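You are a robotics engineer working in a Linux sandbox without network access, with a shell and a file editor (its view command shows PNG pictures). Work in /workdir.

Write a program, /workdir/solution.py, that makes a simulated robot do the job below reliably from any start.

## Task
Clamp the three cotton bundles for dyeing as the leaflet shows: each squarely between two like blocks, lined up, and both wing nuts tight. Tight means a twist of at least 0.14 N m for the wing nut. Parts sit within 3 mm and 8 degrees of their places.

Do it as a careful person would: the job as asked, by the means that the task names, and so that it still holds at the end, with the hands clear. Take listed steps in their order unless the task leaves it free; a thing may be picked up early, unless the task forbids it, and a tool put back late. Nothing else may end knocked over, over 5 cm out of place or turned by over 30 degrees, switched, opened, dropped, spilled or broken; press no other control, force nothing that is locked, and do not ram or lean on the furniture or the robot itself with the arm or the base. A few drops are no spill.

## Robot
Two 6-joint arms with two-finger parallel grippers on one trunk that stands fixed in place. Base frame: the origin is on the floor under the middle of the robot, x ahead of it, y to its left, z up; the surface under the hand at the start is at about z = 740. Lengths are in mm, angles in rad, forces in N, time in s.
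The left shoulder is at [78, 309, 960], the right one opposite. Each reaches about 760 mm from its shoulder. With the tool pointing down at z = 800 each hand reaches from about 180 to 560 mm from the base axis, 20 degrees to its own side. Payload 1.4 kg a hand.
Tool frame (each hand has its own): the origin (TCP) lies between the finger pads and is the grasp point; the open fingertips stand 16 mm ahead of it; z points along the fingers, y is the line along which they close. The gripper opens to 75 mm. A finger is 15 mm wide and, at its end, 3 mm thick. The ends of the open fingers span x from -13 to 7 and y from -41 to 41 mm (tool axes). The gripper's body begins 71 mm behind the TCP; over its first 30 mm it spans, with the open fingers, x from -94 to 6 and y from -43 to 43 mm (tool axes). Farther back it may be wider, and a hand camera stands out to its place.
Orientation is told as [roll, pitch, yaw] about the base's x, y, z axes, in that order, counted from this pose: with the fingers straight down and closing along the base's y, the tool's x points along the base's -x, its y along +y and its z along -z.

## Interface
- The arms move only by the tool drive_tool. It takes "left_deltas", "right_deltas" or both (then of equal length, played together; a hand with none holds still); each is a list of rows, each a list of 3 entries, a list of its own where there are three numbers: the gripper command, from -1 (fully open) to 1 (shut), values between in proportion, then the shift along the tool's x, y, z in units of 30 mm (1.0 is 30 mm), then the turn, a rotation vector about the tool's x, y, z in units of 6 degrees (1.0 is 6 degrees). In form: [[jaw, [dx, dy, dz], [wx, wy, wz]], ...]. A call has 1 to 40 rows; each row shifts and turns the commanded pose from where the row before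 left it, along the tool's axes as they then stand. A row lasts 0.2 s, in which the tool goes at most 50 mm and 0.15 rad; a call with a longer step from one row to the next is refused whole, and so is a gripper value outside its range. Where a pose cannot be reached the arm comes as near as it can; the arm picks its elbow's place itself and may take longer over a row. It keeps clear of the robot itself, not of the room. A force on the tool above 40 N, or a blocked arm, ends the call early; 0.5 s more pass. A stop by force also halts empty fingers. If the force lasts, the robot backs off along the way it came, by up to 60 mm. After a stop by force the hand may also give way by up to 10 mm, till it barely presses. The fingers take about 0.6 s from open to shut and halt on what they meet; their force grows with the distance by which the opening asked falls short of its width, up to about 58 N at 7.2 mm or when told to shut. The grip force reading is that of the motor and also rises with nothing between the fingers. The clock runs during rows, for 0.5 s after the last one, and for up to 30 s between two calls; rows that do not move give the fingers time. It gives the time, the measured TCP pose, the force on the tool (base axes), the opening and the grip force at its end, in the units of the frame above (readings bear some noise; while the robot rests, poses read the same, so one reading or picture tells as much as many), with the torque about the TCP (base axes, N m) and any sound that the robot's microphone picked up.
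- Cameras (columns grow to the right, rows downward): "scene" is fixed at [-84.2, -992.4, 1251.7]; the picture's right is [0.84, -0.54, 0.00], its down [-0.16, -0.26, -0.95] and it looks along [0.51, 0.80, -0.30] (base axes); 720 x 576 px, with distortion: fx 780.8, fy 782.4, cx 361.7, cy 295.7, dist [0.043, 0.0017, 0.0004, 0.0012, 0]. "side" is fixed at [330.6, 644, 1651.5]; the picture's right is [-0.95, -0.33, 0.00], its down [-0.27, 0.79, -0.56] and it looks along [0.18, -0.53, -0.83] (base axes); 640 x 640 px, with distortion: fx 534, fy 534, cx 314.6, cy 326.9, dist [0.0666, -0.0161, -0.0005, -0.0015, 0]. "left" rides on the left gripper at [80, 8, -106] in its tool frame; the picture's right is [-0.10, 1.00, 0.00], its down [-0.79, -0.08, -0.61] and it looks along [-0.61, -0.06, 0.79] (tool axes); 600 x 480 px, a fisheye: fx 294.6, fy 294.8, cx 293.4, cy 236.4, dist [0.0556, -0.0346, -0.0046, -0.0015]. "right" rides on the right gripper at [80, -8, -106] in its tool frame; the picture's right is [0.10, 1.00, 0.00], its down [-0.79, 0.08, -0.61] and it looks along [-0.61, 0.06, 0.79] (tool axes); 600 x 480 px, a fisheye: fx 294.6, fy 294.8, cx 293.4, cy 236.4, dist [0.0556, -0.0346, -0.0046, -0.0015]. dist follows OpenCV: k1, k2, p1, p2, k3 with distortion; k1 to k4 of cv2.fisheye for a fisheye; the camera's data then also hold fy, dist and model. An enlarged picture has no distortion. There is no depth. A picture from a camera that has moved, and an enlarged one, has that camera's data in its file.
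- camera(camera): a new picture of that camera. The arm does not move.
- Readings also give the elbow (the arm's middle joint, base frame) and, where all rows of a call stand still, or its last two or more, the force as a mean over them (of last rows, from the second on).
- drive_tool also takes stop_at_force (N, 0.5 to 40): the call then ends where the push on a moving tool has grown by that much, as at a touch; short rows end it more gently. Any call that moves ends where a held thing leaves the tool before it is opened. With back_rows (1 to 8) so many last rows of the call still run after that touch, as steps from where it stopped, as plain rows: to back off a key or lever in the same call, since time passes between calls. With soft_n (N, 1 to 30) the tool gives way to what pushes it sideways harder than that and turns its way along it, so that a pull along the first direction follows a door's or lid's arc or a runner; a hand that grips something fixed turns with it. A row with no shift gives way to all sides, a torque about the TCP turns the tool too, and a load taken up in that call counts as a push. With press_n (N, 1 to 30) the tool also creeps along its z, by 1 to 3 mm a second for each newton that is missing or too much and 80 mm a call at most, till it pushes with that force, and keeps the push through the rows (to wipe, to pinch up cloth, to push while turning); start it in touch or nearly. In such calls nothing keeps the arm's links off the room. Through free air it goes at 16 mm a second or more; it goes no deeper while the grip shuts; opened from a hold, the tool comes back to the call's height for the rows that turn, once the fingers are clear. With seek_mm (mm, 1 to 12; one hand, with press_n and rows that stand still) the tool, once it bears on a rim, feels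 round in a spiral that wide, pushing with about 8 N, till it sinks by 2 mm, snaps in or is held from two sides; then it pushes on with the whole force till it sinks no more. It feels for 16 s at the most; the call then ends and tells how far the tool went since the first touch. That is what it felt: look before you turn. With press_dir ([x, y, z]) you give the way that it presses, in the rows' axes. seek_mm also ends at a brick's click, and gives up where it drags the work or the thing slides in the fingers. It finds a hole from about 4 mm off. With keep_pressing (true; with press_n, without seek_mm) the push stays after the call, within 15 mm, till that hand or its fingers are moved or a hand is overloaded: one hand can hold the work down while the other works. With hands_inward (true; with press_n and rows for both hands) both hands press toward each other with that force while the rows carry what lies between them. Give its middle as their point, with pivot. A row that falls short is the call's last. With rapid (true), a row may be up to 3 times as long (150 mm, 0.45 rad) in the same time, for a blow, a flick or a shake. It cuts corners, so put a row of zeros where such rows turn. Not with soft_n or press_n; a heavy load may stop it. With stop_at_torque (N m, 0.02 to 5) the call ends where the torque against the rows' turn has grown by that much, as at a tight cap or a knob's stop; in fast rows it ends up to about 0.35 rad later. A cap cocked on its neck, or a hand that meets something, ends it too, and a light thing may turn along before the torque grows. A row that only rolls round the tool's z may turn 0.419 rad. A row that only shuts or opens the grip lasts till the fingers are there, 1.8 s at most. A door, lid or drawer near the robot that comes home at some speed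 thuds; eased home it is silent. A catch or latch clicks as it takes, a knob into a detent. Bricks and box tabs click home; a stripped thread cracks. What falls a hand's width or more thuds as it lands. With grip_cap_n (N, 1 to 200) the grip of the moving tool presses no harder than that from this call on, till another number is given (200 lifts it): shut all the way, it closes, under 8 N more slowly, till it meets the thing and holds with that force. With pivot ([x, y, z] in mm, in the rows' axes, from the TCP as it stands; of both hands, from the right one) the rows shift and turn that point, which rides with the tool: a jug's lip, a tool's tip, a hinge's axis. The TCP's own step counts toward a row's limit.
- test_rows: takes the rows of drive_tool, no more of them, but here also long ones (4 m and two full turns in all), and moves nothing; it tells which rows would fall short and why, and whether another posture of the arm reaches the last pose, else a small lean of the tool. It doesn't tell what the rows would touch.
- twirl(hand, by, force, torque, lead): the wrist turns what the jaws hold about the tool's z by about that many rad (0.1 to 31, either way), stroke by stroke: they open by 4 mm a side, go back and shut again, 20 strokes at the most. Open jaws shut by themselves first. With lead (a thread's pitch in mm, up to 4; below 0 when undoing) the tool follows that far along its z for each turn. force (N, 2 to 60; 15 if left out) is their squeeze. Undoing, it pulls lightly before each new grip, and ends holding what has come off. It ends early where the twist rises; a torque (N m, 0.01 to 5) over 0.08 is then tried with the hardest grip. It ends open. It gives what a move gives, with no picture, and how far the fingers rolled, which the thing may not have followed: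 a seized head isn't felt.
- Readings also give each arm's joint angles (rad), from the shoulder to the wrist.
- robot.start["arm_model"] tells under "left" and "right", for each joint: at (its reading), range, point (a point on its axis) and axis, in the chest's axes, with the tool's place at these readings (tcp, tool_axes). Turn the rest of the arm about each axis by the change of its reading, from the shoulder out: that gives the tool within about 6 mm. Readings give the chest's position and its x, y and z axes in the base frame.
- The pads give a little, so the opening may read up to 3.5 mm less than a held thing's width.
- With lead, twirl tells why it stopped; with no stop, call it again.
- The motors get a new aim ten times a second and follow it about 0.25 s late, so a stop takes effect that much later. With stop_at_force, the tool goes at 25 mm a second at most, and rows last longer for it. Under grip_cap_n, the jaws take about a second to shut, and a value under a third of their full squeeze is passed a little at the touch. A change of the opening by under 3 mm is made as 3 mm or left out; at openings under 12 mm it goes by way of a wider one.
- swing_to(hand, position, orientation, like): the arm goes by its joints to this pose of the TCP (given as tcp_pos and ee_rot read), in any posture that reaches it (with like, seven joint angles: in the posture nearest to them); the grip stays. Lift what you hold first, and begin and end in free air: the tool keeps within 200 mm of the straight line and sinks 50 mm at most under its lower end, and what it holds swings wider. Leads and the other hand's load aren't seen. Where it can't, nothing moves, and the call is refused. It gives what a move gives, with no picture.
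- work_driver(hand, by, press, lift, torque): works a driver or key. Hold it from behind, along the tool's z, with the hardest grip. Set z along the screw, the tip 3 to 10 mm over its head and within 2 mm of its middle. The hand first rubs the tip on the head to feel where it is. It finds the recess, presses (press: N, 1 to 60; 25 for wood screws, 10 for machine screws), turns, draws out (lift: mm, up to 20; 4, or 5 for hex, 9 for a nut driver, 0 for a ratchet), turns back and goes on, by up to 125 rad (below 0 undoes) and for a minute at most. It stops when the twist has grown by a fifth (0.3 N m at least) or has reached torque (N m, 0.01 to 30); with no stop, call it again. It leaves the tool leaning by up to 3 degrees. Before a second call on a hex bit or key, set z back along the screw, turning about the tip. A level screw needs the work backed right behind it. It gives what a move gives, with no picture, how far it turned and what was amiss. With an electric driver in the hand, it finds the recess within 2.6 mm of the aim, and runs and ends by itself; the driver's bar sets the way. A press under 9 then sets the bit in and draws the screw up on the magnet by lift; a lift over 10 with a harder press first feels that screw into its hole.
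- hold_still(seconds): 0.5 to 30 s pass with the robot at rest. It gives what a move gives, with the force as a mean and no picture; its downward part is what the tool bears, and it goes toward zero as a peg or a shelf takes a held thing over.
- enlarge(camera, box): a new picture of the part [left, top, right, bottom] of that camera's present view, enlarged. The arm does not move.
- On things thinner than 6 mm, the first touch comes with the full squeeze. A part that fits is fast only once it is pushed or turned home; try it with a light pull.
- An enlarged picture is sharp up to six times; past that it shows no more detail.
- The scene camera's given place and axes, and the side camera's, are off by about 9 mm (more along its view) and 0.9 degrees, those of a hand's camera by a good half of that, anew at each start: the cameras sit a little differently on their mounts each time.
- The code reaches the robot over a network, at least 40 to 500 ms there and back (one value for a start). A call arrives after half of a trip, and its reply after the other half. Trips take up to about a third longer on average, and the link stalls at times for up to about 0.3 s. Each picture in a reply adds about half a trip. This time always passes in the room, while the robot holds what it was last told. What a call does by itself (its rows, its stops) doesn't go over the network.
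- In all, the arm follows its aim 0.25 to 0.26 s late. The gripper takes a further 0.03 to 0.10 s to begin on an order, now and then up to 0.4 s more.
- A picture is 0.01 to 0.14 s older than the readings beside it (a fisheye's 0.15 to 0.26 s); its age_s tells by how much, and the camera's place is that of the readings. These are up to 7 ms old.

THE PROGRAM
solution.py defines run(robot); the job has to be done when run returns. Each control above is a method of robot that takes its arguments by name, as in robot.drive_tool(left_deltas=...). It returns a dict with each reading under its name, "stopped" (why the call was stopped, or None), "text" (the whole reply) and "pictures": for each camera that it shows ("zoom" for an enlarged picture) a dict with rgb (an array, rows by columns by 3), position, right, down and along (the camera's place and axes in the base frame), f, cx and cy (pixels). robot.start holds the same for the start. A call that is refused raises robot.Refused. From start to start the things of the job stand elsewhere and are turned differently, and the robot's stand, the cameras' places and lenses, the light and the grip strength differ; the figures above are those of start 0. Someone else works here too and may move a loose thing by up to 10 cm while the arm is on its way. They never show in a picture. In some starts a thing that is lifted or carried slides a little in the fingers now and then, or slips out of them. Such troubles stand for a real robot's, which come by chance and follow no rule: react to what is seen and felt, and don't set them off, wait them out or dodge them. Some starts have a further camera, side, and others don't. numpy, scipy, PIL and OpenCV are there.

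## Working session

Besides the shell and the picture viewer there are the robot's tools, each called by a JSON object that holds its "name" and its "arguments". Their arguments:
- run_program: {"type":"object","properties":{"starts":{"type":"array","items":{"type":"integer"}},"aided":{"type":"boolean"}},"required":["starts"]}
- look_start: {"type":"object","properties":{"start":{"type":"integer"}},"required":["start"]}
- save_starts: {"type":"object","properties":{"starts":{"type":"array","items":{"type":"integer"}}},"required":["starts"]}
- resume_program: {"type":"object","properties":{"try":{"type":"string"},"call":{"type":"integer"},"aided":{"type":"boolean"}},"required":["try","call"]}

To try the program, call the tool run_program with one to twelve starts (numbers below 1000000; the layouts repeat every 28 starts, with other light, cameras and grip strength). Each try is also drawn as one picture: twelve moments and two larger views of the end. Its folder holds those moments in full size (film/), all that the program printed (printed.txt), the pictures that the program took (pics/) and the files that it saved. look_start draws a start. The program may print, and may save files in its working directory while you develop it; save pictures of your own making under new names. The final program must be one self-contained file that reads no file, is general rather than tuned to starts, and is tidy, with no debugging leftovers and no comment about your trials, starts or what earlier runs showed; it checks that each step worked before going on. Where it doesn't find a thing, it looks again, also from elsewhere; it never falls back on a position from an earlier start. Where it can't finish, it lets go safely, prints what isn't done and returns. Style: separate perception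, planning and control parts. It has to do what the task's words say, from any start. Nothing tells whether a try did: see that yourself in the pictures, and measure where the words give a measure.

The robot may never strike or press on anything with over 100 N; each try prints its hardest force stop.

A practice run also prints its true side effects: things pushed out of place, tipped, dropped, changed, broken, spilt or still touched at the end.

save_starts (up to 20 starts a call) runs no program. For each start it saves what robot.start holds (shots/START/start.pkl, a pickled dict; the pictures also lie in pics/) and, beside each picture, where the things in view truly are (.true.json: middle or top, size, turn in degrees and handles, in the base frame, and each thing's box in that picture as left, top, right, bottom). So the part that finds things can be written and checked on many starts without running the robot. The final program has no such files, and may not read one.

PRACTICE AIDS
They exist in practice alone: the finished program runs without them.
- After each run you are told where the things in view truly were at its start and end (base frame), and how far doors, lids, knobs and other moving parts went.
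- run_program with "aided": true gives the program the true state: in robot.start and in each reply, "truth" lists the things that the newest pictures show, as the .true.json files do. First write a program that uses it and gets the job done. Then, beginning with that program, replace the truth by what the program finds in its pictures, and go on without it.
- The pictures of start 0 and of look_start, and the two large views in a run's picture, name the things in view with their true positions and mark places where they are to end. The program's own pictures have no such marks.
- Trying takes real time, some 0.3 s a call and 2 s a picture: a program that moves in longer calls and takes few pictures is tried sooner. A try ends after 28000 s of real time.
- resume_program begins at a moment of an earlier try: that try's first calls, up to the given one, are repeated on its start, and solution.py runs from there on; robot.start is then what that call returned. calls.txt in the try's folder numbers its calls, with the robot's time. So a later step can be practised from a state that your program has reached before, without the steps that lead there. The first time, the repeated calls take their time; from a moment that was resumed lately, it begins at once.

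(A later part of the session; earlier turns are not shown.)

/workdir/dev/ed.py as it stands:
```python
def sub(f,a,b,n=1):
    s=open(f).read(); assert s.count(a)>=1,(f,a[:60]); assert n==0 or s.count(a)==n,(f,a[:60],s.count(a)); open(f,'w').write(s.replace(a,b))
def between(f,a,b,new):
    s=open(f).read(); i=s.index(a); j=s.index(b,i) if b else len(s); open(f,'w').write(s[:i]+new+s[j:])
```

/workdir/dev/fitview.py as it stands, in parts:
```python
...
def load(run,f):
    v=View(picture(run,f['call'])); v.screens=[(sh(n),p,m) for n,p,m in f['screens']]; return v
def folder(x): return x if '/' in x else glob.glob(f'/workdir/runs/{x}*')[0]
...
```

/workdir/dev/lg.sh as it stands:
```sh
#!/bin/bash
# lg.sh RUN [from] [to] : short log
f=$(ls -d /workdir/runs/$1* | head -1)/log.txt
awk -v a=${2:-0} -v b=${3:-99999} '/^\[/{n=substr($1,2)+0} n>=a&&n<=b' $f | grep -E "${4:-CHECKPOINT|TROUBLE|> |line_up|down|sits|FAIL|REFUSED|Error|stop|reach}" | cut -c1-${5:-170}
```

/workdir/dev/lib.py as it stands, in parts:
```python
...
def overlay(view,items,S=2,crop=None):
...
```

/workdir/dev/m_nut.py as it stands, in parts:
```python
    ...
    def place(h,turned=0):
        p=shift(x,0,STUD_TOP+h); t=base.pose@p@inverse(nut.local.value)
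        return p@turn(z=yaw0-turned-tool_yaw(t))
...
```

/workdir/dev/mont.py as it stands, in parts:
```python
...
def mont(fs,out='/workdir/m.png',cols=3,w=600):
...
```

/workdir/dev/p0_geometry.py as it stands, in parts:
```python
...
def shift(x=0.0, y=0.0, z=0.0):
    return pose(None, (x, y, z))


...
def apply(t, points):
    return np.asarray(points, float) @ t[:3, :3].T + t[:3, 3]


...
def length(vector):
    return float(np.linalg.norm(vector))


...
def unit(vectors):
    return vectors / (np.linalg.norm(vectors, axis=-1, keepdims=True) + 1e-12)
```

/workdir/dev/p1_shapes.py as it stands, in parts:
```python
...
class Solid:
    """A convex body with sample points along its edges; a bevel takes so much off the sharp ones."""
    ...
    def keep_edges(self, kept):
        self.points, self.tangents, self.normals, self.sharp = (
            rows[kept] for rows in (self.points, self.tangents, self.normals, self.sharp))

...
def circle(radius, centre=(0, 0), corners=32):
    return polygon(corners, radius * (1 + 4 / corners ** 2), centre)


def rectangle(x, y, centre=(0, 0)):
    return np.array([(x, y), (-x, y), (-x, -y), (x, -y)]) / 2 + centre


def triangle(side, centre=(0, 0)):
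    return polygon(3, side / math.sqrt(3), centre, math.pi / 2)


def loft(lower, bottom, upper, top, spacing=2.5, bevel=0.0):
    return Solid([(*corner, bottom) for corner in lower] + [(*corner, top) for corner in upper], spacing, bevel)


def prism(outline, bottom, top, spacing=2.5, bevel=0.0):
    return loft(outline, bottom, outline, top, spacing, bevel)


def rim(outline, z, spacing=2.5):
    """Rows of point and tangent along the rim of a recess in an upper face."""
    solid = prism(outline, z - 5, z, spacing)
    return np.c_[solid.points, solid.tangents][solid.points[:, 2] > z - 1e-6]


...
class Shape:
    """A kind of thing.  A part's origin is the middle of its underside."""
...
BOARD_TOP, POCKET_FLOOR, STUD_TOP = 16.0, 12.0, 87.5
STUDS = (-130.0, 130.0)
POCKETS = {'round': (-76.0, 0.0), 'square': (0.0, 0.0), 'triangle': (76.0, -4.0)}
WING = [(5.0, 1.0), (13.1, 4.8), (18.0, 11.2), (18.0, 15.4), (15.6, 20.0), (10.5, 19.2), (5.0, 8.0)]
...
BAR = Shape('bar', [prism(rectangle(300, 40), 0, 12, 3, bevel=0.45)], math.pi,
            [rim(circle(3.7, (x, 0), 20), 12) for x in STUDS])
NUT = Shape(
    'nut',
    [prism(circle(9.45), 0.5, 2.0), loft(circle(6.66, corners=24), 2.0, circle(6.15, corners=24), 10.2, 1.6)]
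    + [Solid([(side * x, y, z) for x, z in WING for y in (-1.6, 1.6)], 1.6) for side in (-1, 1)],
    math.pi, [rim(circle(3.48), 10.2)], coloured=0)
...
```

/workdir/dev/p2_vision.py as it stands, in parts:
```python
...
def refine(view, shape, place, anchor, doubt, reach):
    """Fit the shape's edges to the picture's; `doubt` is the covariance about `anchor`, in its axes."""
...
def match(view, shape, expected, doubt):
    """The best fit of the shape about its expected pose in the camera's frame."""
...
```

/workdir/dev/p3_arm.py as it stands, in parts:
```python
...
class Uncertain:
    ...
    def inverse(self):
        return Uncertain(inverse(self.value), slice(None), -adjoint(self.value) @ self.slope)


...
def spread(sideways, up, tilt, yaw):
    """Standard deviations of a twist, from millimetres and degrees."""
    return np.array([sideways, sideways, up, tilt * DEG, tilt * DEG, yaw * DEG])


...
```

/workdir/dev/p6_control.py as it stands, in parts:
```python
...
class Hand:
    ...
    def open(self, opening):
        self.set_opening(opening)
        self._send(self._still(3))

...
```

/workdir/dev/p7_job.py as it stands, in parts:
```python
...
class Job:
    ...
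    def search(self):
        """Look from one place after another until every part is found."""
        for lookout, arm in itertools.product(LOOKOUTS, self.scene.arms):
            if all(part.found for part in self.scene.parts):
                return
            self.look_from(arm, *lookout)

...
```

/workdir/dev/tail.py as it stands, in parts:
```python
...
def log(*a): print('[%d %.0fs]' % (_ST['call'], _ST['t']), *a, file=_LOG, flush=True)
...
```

```bash
cd /workdir/dev && ./lg.sh 025_start5 312 500 'nut|drive|FAIL|Error' 900 | sed 's/measure//; s/(.*|.*) onbase est (.*) true/true/' | grep -v "^\[.*\] [0-9]* [a-z]* (" | head -90
```

```text
[325 0s]    #4 nut 11 OK sup 0.87 shown 0.88 d 142 true (-126.6 -0.5 122.0 yaw 105.0 tilt 0.0) 0
[325 0s]   nut (-1.7 0.2 30.0 yaw -75.8 tilt 0.5)
[326 577s] drive_tool left 5  [415.1, 226.5, 858.5] F [0.69, 0.26, 0.64] T [0.0, 0.01, -0.01] w 34.7 21.2 
[328 577s]    #9 nut 11 OK sup 0.88 shown 0.88 d 142 true (-125.7 -0.1 102.0 yaw 105.0 tilt 0.0) 1
[328 577s]   nut (-1.2 -0.0 10.2 yaw -75.7 tilt 0.2)
[329 580s] drive_tool left 5  [414.7, 226.2, 859.0] F [-0.34, 0.12, 0.49] T [0.0, 0.0, 0.02] w 34.7 21.4 
[331 580s]    #14 nut 11 OK sup 0.88 shown 0.88 d 142 true (-124.8 0.3 103.0 yaw 104.0 tilt 0.0) 1
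[331 580s]   nut (-0.5 0.0 10.6 yaw -76.0 tilt 0.2)
[332 583s] drive_tool left 6  [411.2, 226.3, 856.4] F [1.58, -0.87, -0.56] T [0.0, -0.03, 0.01] w 34.7 20.9 
[334 583s]    #18 base 10 FAIL sup 0.00 shown 0.01 d 192 (0.0 0.0 0.0|0.0 0.0 0.0) 
[334 583s]    #19 nut 11 OK sup 0.88 shown 0.88 d 142 true (-122.6 -1.9 100.0 yaw 76.0 tilt 0.0) 1
[334 583s]   nut (2.6 0.7 8.4 yaw -104.5 tilt 0.3)
[335 587s] drive_tool left 6  [408.8, 232.2, 858.2] F [-0.34, -0.5, -0.35] T [0.0, -0.02, -0.03] w 34.7 21.0 
[337 587s]    #23 base 10 FAIL sup 0.00 shown 0.02 d 215 (-0.3 -0.1 0.1|0.0 0.0 0.0) 
[337 587s]    #24 nut 11 OK sup 0.87 shown 0.88 d 142 true (-125.3 -5.5 102.0 yaw 47.0 tilt 0.0) 1
[337 587s]   nut (0.9 -0.8 10.2 yaw -133.3 tilt 0.5)
[338 590s] drive_tool left 6  [410.9, 236.9, 857.9] F [-0.84, 0.12, -0.28] T [0.03, 0.0, 0.03] w 34.7 21.8 
[340 590s]    #29 nut 11 OK sup 0.88 shown 0.88 d 142 true (-129.8 -5.4 102.0 yaw 19.0 tilt 0.0) 1
[340 590s]   nut (-1.2 0.9 10.3 yaw -161.8 tilt 0.3)
[341 593s] drive_tool left 6  [412.4, 238.8, 858.5] F [-1.7, 0.27, -0.29] T [0.01, -0.03, -0.02] w 34.7 21.8 
[343 593s]    #34 nut 11 OK sup 0.89 shown 0.88 d 142 true (-131.1 -5.0 102.0 yaw -10.0 tilt 0.0) 1
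[343 593s]   nut (-0.3 0.9 10.9 yaw 169.5 tilt 0.4)
[344 597s] drive_tool left 6  [413.9, 241.5, 857.2] F [-2.0, -0.21, -0.4] T [0.03, -0.01, -0.01] w 34.7 21.2 
[346 597s]    #39 nut 11 OK sup 0.87 shown 0.88 d 142 true (-133.3 -4.9 101.0 yaw -39.0 tilt 0.0) 1
[346 597s]   nut (0.5 -1.0 9.9 yaw 141.0 tilt 0.4)
[347 600s] drive_tool left 7  [420.1, 240.6, 858.2] F [-1.29, 0.3, -0.31] T [0.02, 0.0, 0.03] w 34.7 21.6 
[349 600s]    #44 nut 11 OK sup 0.83 shown 0.88 d 142 true (-135.5 -0.5 101.0 yaw -75.0 tilt 0.0) 1
[349 600s]   nut (-0.9 0.9 9.8 yaw 104.3 tilt 0.1)
[350 610s] drive_tool left 36  [414.9, 228.2, 858.0] F [-2.02, 0.34, -0.4] T [0.0, -0.02, -0.02] w 34.7 21.1 
[351 611s] drive_tool left 5  [413.7, 227.6, 856.2] F [0.4, 0.34, 0.52] T [0.01, 0.04, -0.04] w 34.7 21.0 
[352 611s]    #47 nut 11 OK sup 0.87 shown 0.88 d 142 true (-126.1 -1.4 100.0 yaw 105.0 tilt 0.0) 1
[352 611s]   nut (-1.5 -1.8 8.3 yaw -75.2 tilt 0.2)
[353 614s] drive_tool left 5  [414.2, 225.5, 854.9] F [-0.36, -0.01, 0.25] T [0.01, 0.03, -0.02] w 34.7 21.1 
[354 614s]    #49 base 10 FAIL sup 0.00 shown 0.01 d 188 (0.0 0.0 0.0|0.0 0.0 0.0) 
[354 614s]    #50 nut 11 OK sup 0.87 shown 0.88 d 142 true (-124.3 -0.6 98.0 yaw 105.0 tilt 0.0) 1
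[354 614s]   nut (0.2 -0.3 6.8 yaw -75.7 tilt 0.1)
[355 616s] drive_tool left 4  [415.1, 225.1, 850.8] F [-0.07, -0.08, 0.52] T [-0.01, 0.04, 0.02] w 34.7 21.7 
[356 616s]    #52 base 10 FAIL sup 0.00 shown 0.00 d 184 (0.0 0.0 0.0|0.0 0.0 0.0) 
[356 616s]    #53 nut 11 OK sup 0.87 shown 0.88 d 142 true (-123.9 0.8 94.0 yaw 104.0 tilt 0.0) 1
[356 616s]   nut (0.3 0.8 2.6 yaw -76.1 tilt 0.1)
[357 618s] drive_tool left 3  [414.0, 225.8, 846.4] F [0.19, 0.53, -0.02] T [-0.02, 0.0, 0.01] w 34.7 20.7 
[358 618s]    #55 base 10 FAIL sup 0.00 shown 0.00 d 179 (0.0 0.0 0.0|0.0 0.0 0.0) 
[358 618s]    #56 nut 11 OK sup 0.87 shown 0.88 d 142 true (-124.3 -0.6 90.0 yaw 104.0 tilt 0.0) 1
[358 618s]   nut (-0.3 -0.5 -1.6 yaw -76.1 tilt 0.3)
[359 620s] drive_tool left 3  [415.7, 225.8, 845.8] F [-1.65, 0.47, 0.41] T [-0.02, 0.0, 0.03] w 34.7 21.4 
[360 620s]    #58 base 10 FAIL sup 0.00 shown 0.00 d 179 (0.0 0.0 0.0|0.0 0.0 0.0) 
[360 620s]    #59 nut 11 OK sup 0.87 shown 0.88 d 142 true (-123.0 1.2 89.0 yaw 105.0 tilt 0.0) 1
[360 620s]   nut (-0.0 1.2 -2.5 yaw -75.7 tilt 0.3)
[361 624s] drive_tool left 14  [409.8, 229.3, 843.6] F [0.86, -0.12, 0.34] T [0.06, -0.02, 0.01] w 34.7 21.4 
[362 624s]    #61 base 10 FAIL sup 0.00 shown 0.01 d 191 (0.0 0.0 0.0|0.0 0.0 0.0) 
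[362 624s]    #62 nut 11 OK sup 0.87 shown 0.88 d 142 true (-123.9 -3.7 87.0 yaw 60.0 tilt 0.0) 1
[362 624s]   nut (1.4 -0.2 -4.1 yaw -120.7 tilt 0.4)
[363 629s] drive_tool left 14  [410.3, 236.1, 844.8] F [-1.86, 0.34, -0.26] T [0.03, 0.01, 0.0] w 34.7 21.4 
[364 629s]    #64 base 10 FAIL sup 0.00 shown 0.00 d 235 (0.0 0.0 0.0|0.0 0.0 0.0) 
[364 629s]    #65 nut 11 OK sup 0.85 shown 0.88 d 142 true (-128.4 -5.9 89.0 yaw 14.0 tilt 0.0) 1
[364 629s]   nut (0.7 0.8 -3.1 yaw -166.0 tilt 0.2)
[365 633s] drive_tool left 13  [414.3, 241.5, 846.2] F [-1.92, 0.19, -0.58] T [0.01, -0.01, -0.01] w 34.7 21.3 
[366 633s]    #68 nut 11 OK sup 0.88 shown 0.88 d 142 true (-134.7 -4.5 90.0 yaw -30.0 tilt 0.0) 1
[366 633s]   nut (-1.2 -0.1 -1.4 yaw 149.3 tilt 0.3)
[367 637s] drive_tool left 14  [419.5, 241.1, 843.7] F [-0.17, 0.08, 2.99] T [-0.06, -0.01, 0.02] w 34.7 21.4 
[368 637s]    #70 base 10 FAIL sup 0.00 shown 0.01 d 296 (0.0 0.0 0.0|0.0 0.0 0.0) 
[368 637s]    #71 nut 11 OK sup 0.83 shown 0.89 d 142 true (-136.0 -1.8 87.0 yaw -75.0 tilt 0.0) 1
[368 637s]   nut (-0.7 0.2 -4.7 yaw 104.3 tilt 0.0)
[369 640s] drive_tool left 3  [419.2, 240.3, 843.3] F [-0.12, 0.26, 0.64] T [-0.01, 0.02, 0.0] w 49.5 0.1 
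[370 640s]    #72 nut 11 FAIL sup 0.16 shown 1.00 d 142 (-6.2 3.0 -2.5|-4.1 6.0 -6.6) 
[370 640s] [{'name': 'dye clamp base', 'centre': [361.0, 117.0, 784.0], 'size': [300.0, 72.0, 88.0], 'yaw': -116.0, 'tilt': 0, 'foot_top_z': [740.0, 827.0]}, {'name': 'wing nut', 'centre': [422.0, 284.0, 750.0], 'size': [36.0, 19.0, 20.0], 'yaw': -138.0, 'tilt': 0, 'foot_top_z': [740.0, 760.0]}, {'name': 'wing nut', 'centre': [415.0, -236.0, 750.0], 'size': [36.0, 19.0, 20.0], 'yaw': -37.0, 'tilt': 0, 'foot_top_z': [740.0, 760.0]}]
```

```bash
cd /workdir/dev && export OMP_NUM_THREADS=1 OPENBLAS_NUM_THREADS=1; python - <<'EOF'
from fitview import *
run=folder('025'); F=pickle.load(open(run+'/fits.pkl','rb')); ims=[]
for k in (29,44):
    v=load(run,F[k]); ims.append(overlay(v,[(NUT,F[k]['place']),(BAR,F[k-2]['place'])],S=2)); v.screens=[]
    print(F[k]['place'][:3,3],F[k-2]['place'][:3,3],F[k-2]['support'],F[k-1]['support'])
run=folder('024'); F=pickle.load(open(run+'/fits.pkl','rb'))
for k in (2,3):
    v=load(run,F[k]); im=overlay(v,[(NUT,F[k]['place'])],S=3,crop=50); ims.append(im)
mont(ims,cols=2,w=950)
EOF
```

```text
[ -3.26  -7.72 142.1 ] [-130.72  -54.27  136.54] 0.9037454081689504 0.7461414966260789
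[ -3.24  -7.71 141.84] [-27.19  43.04 265.15] 0.756054568757414 0.881828000990124
```

View /workdir/m.png

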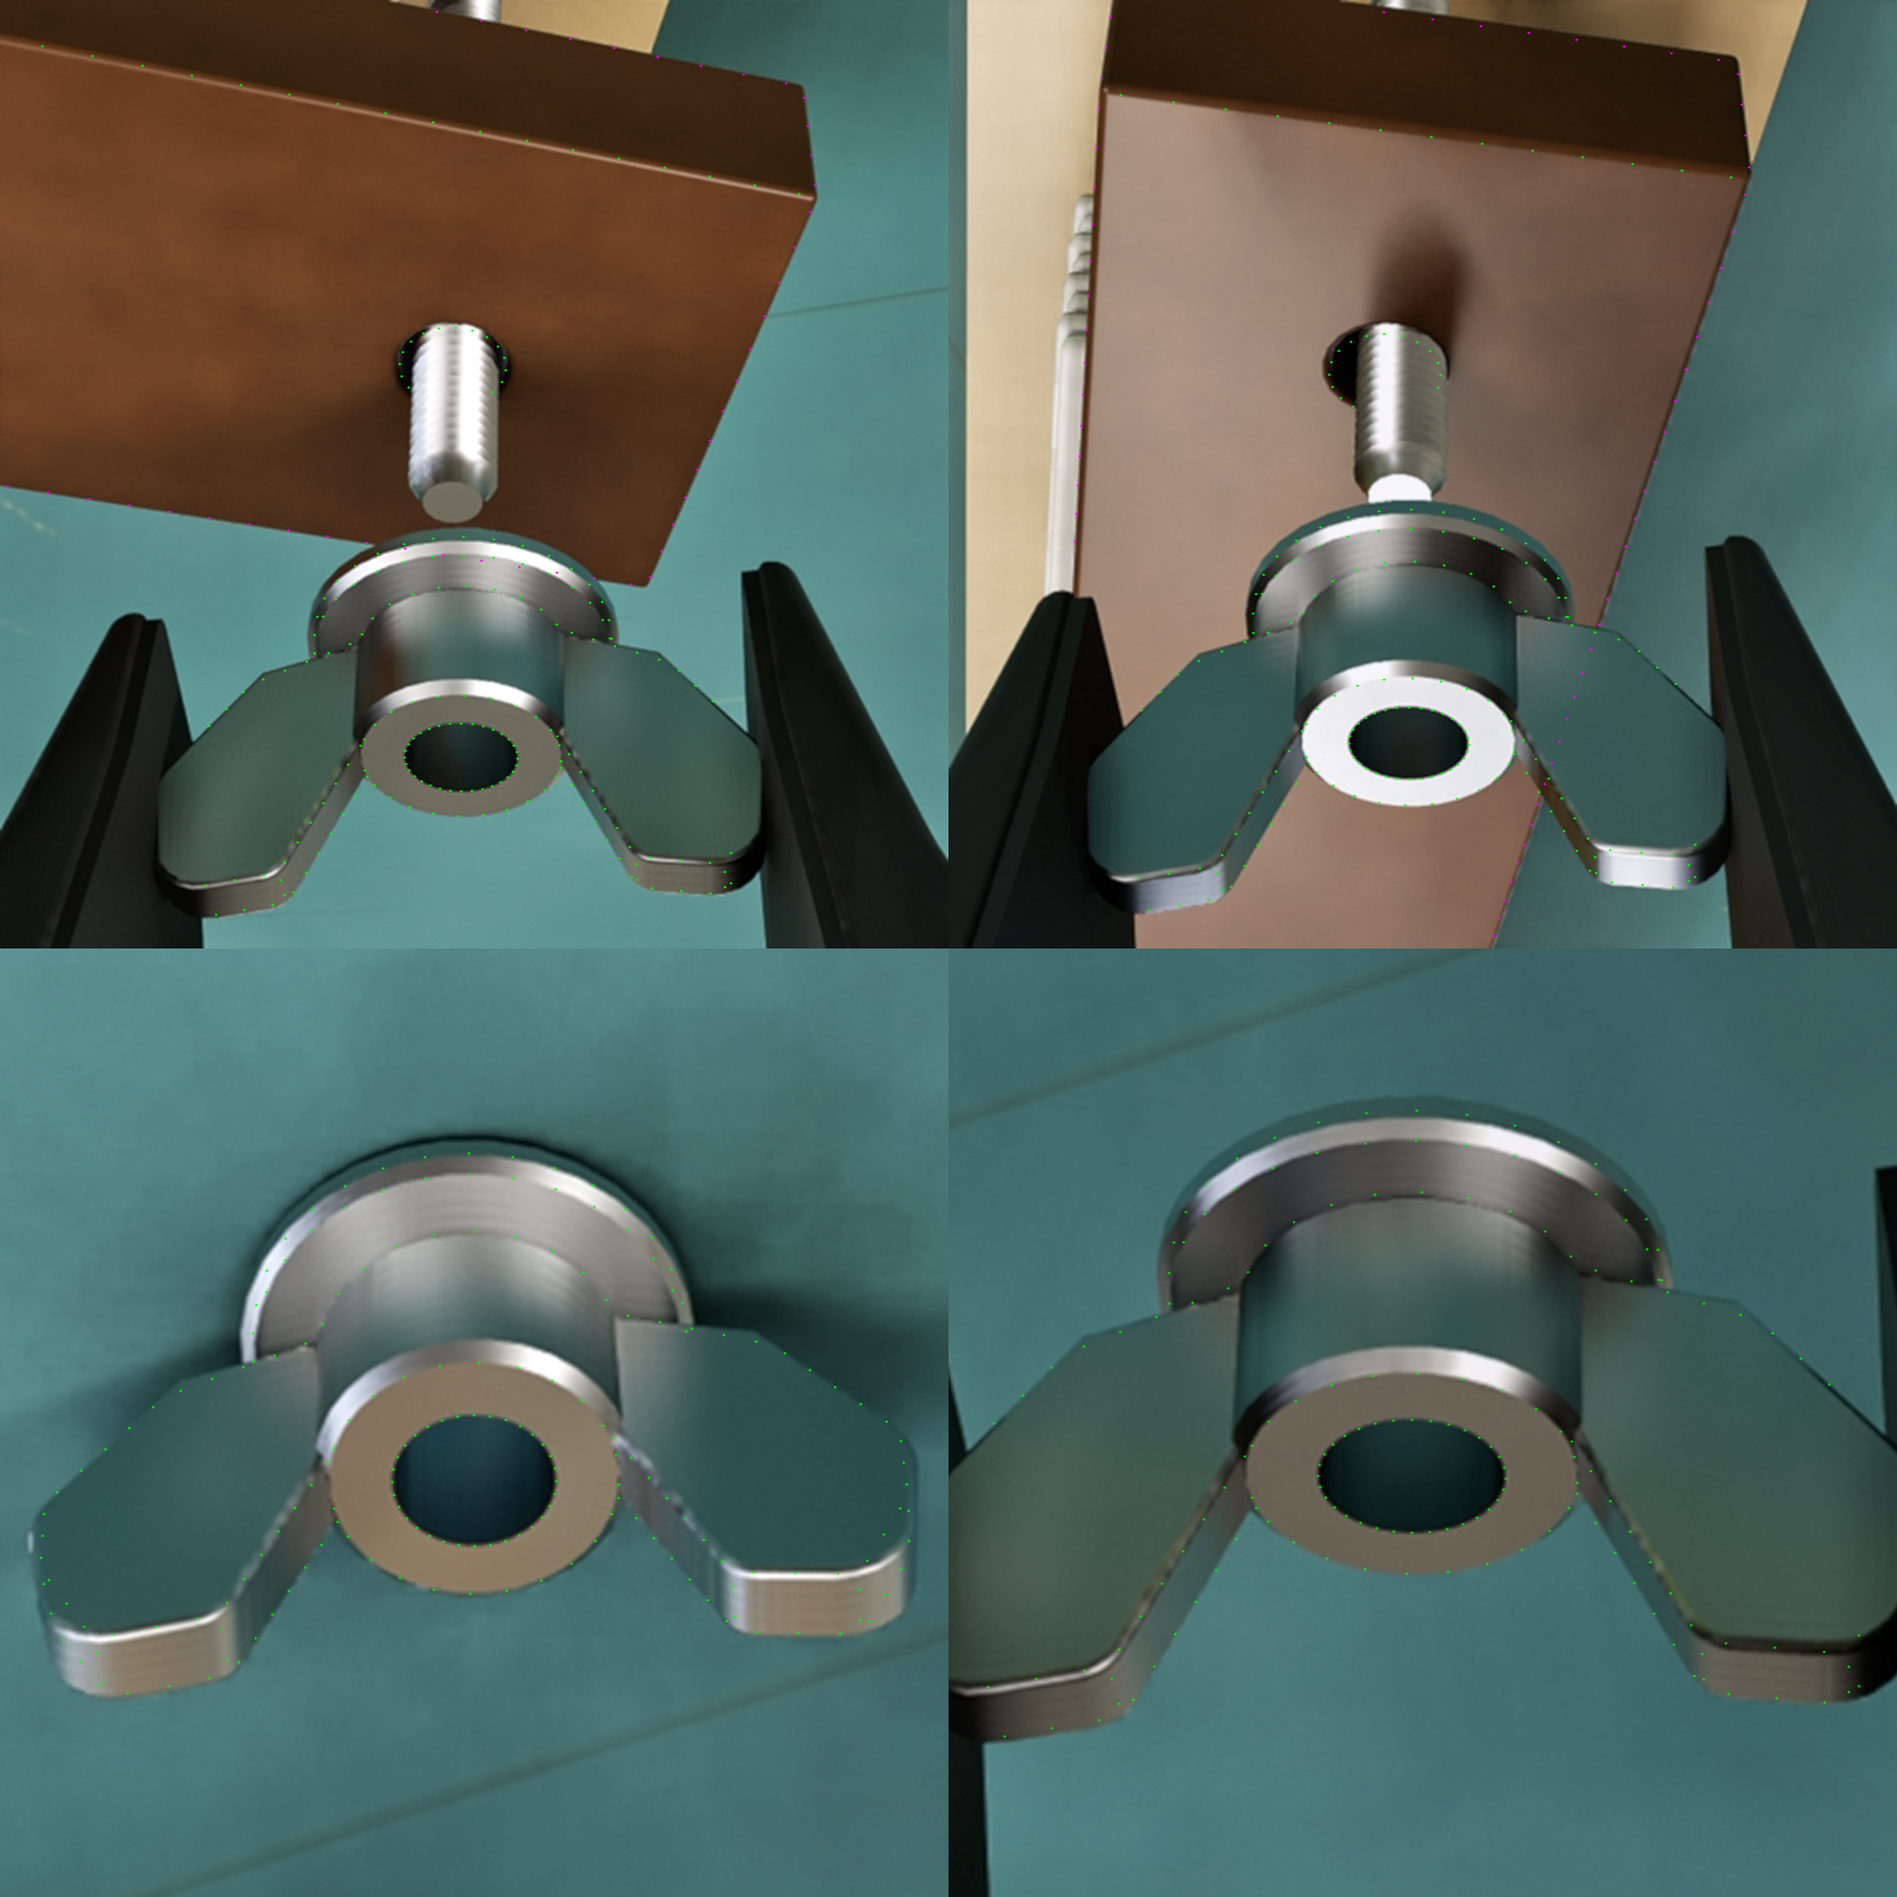

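```bash
cd /workdir/dev && export OMP_NUM_THREADS=1 OPENBLAS_NUM_THREADS=1; python - <<'EOF'
from ed import *
between('p1_shapes.py','WING = [','BLOCKS = [','''WING = [(4.8, 1.15), (12.55, 4.8), (18.0, 11.6), (18.0, 14.6), (14.95, 19.35), (10.05, 18.6), (4.8, 7.85)]
BAR_TOP = 76.0


def stud_end(x):
    """What stands out of the bar."""
    shank = prism(circle(2.85, (x, 0), 20), BAR_TOP, STUD_TOP - 1.8, 1.2)
    shank.keep_edges(np.abs(shank.tangents[:, 2]) > 0.5)
    tip = loft(circle(2.85, (x, 0), 20), STUD_TOP - 1.8, circle(1.95, (x, 0), 20), STUD_TOP)
    tip.keep_edges(tip.points[:, 2] > STUD_TOP - 1.5)
    return [shank, tip]


BASE = Shape(
    'base',
    [prism(rectangle(300, 72), 1, BOARD_TOP, 4)] + stud_end(STUDS[0]) + stud_end(STUDS[1]),
    rims=[rim(circle(19.6, POCKETS['round']), BOARD_TOP),
          rim(rectangle(34.4, 34.4, POCKETS['square']), BOARD_TOP, 3),
          rim(triangle(45.6, POCKETS['triangle']), BOARD_TOP, 3)],
    rods=[(x, 0, BOARD_TOP, BAR_TOP, 2.9) for x in STUDS])
''')
between('p1_shapes.py','NUT = Shape(','# Cuts through','''NUT = Shape(
    'nut',
    [loft(circle(9.5), 1.4, circle(8.85), 2.05, 1.8), loft(circle(6.4, corners=24), 2.1, circle(5.88, corners=24), 10, 1.6)]
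    + [Solid([(side * x, y, z) for x, z in WING for y in (-1.55, 1.55)], 1.6) for side in (-1, 1)],
    math.pi, [rim(circle(3.32), 10)], coloured=0)

''')
EOF
python - <<'EOF'
from fitview import *
import re
run=folder('025'); F=pickle.load(open(run+'/fits.pkl','rb')); ims=[]
for l in open(run+'/log.txt'):
    m=re.search(r'measure #(\d+) nut.* OK sup.*true \((\S+) (\S+) (\S+) yaw',l)
    if not m: continue
    k=int(m.group(1)); t=np.array([float(m.group(i)) for i in(2,3,4)])
    if k>50: break
    v=load(run,F[k]); n=match(v,NUT,shift(*-6*unit(F[k]['place'][:3,3]))@F[k]['place'],np.diag(spread(3,3,1,1)**2))
    vb=load(run,F[k-2]); vb.screens=[(s,n.place if s is NUT else p,mg) for s,p,mg in vb.screens]; b=refine(vb,BAR,F[k-2]['place'],F[k-2]['place'],np.diag(spread(5,5,.2,.2)**2),5)
    vs=load(run,F[k-1]); vs.screens=[(s,n.place if s is NUT else p,mg) for s,p,mg in vs.screens]; s=match(vs,BASE,F[k-1]['expected'],np.diag(spread(1.5,1.5,.1,.1)**2))
    d=(inverse(F[k-1]['place'])@n.place)[:3,3]-t; e=unit(inverse(F[k-1]['place'])[:3,3]-t)
    print(k,'nut sup %.2f d %.1f'%(n.support,length(n.place[:3,3])),'bar depth change %.1f'%(length(apply(b.place,inverse(F[k-2]['place'])[:3,3]))),'stud sup %.2f'%s.support,'est-true',d,'toward cam %.1f'%(d@e))
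    if k in(29,44): ims.append(overlay(v,[(NUT,n.place)],S=2)); ims.append(overlay(vs,[(BASE,s.place)],S=2))
mont(ims,cols=2,w=800)
EOF
```

```text
4 nut sup 0.86 d 135.7 bar depth change 0.2 stud sup 0.83 est-true [-0.29  1.07 -0.64] toward cam -0.5
9 nut sup 0.86 d 136.0 bar depth change 0.1 stud sup 0.89 est-true [-0.98  0.76 -0.65] toward cam -1.1
14 nut sup 0.85 d 135.8 bar depth change 0.1 stud sup 0.90 est-true [-0.92  0.42 -1.18] toward cam -1.4
19 nut sup 0.87 d 136.1 bar depth change 0.1 stud sup 0.00 est-true [-0.43  0.91 -0.44] toward cam -0.8
24 nut sup 0.85 d 136.1 bar depth change 0.1 stud sup 0.92 est-true [-0.5   1.22 -0.71] toward cam -1.4
29 nut sup 0.87 d 136.2 bar depth change 0.1 stud sup 0.71 est-true [-0.41  1.88 -0.71] toward cam -1.9
34 nut sup 0.85 d 135.7 bar depth change 0.4 stud sup 0.77 est-true [-0.28  0.83  0.41] toward cam -0.3
39 nut sup 0.86 d 135.9 bar depth change 0.2 stud sup 0.84 est-true [0.24 0.5  0.2 ] toward cam -0.3
44 nut sup 0.83 d 135.9 bar depth change 0.1 stud sup 0.94 est-true [-0.27  0.54  0.53] toward cam 0.5
47 nut sup 0.86 d 136.4 bar depth change 0.2 stud sup 0.82 est-true [-1.04  0.14 -0.71] toward cam -1.2
50 nut sup 0.86 d 136.1 bar depth change 0.1 stud sup 0.00 est-true [-0.85  0.93 -0.01] toward cam -0.5
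```

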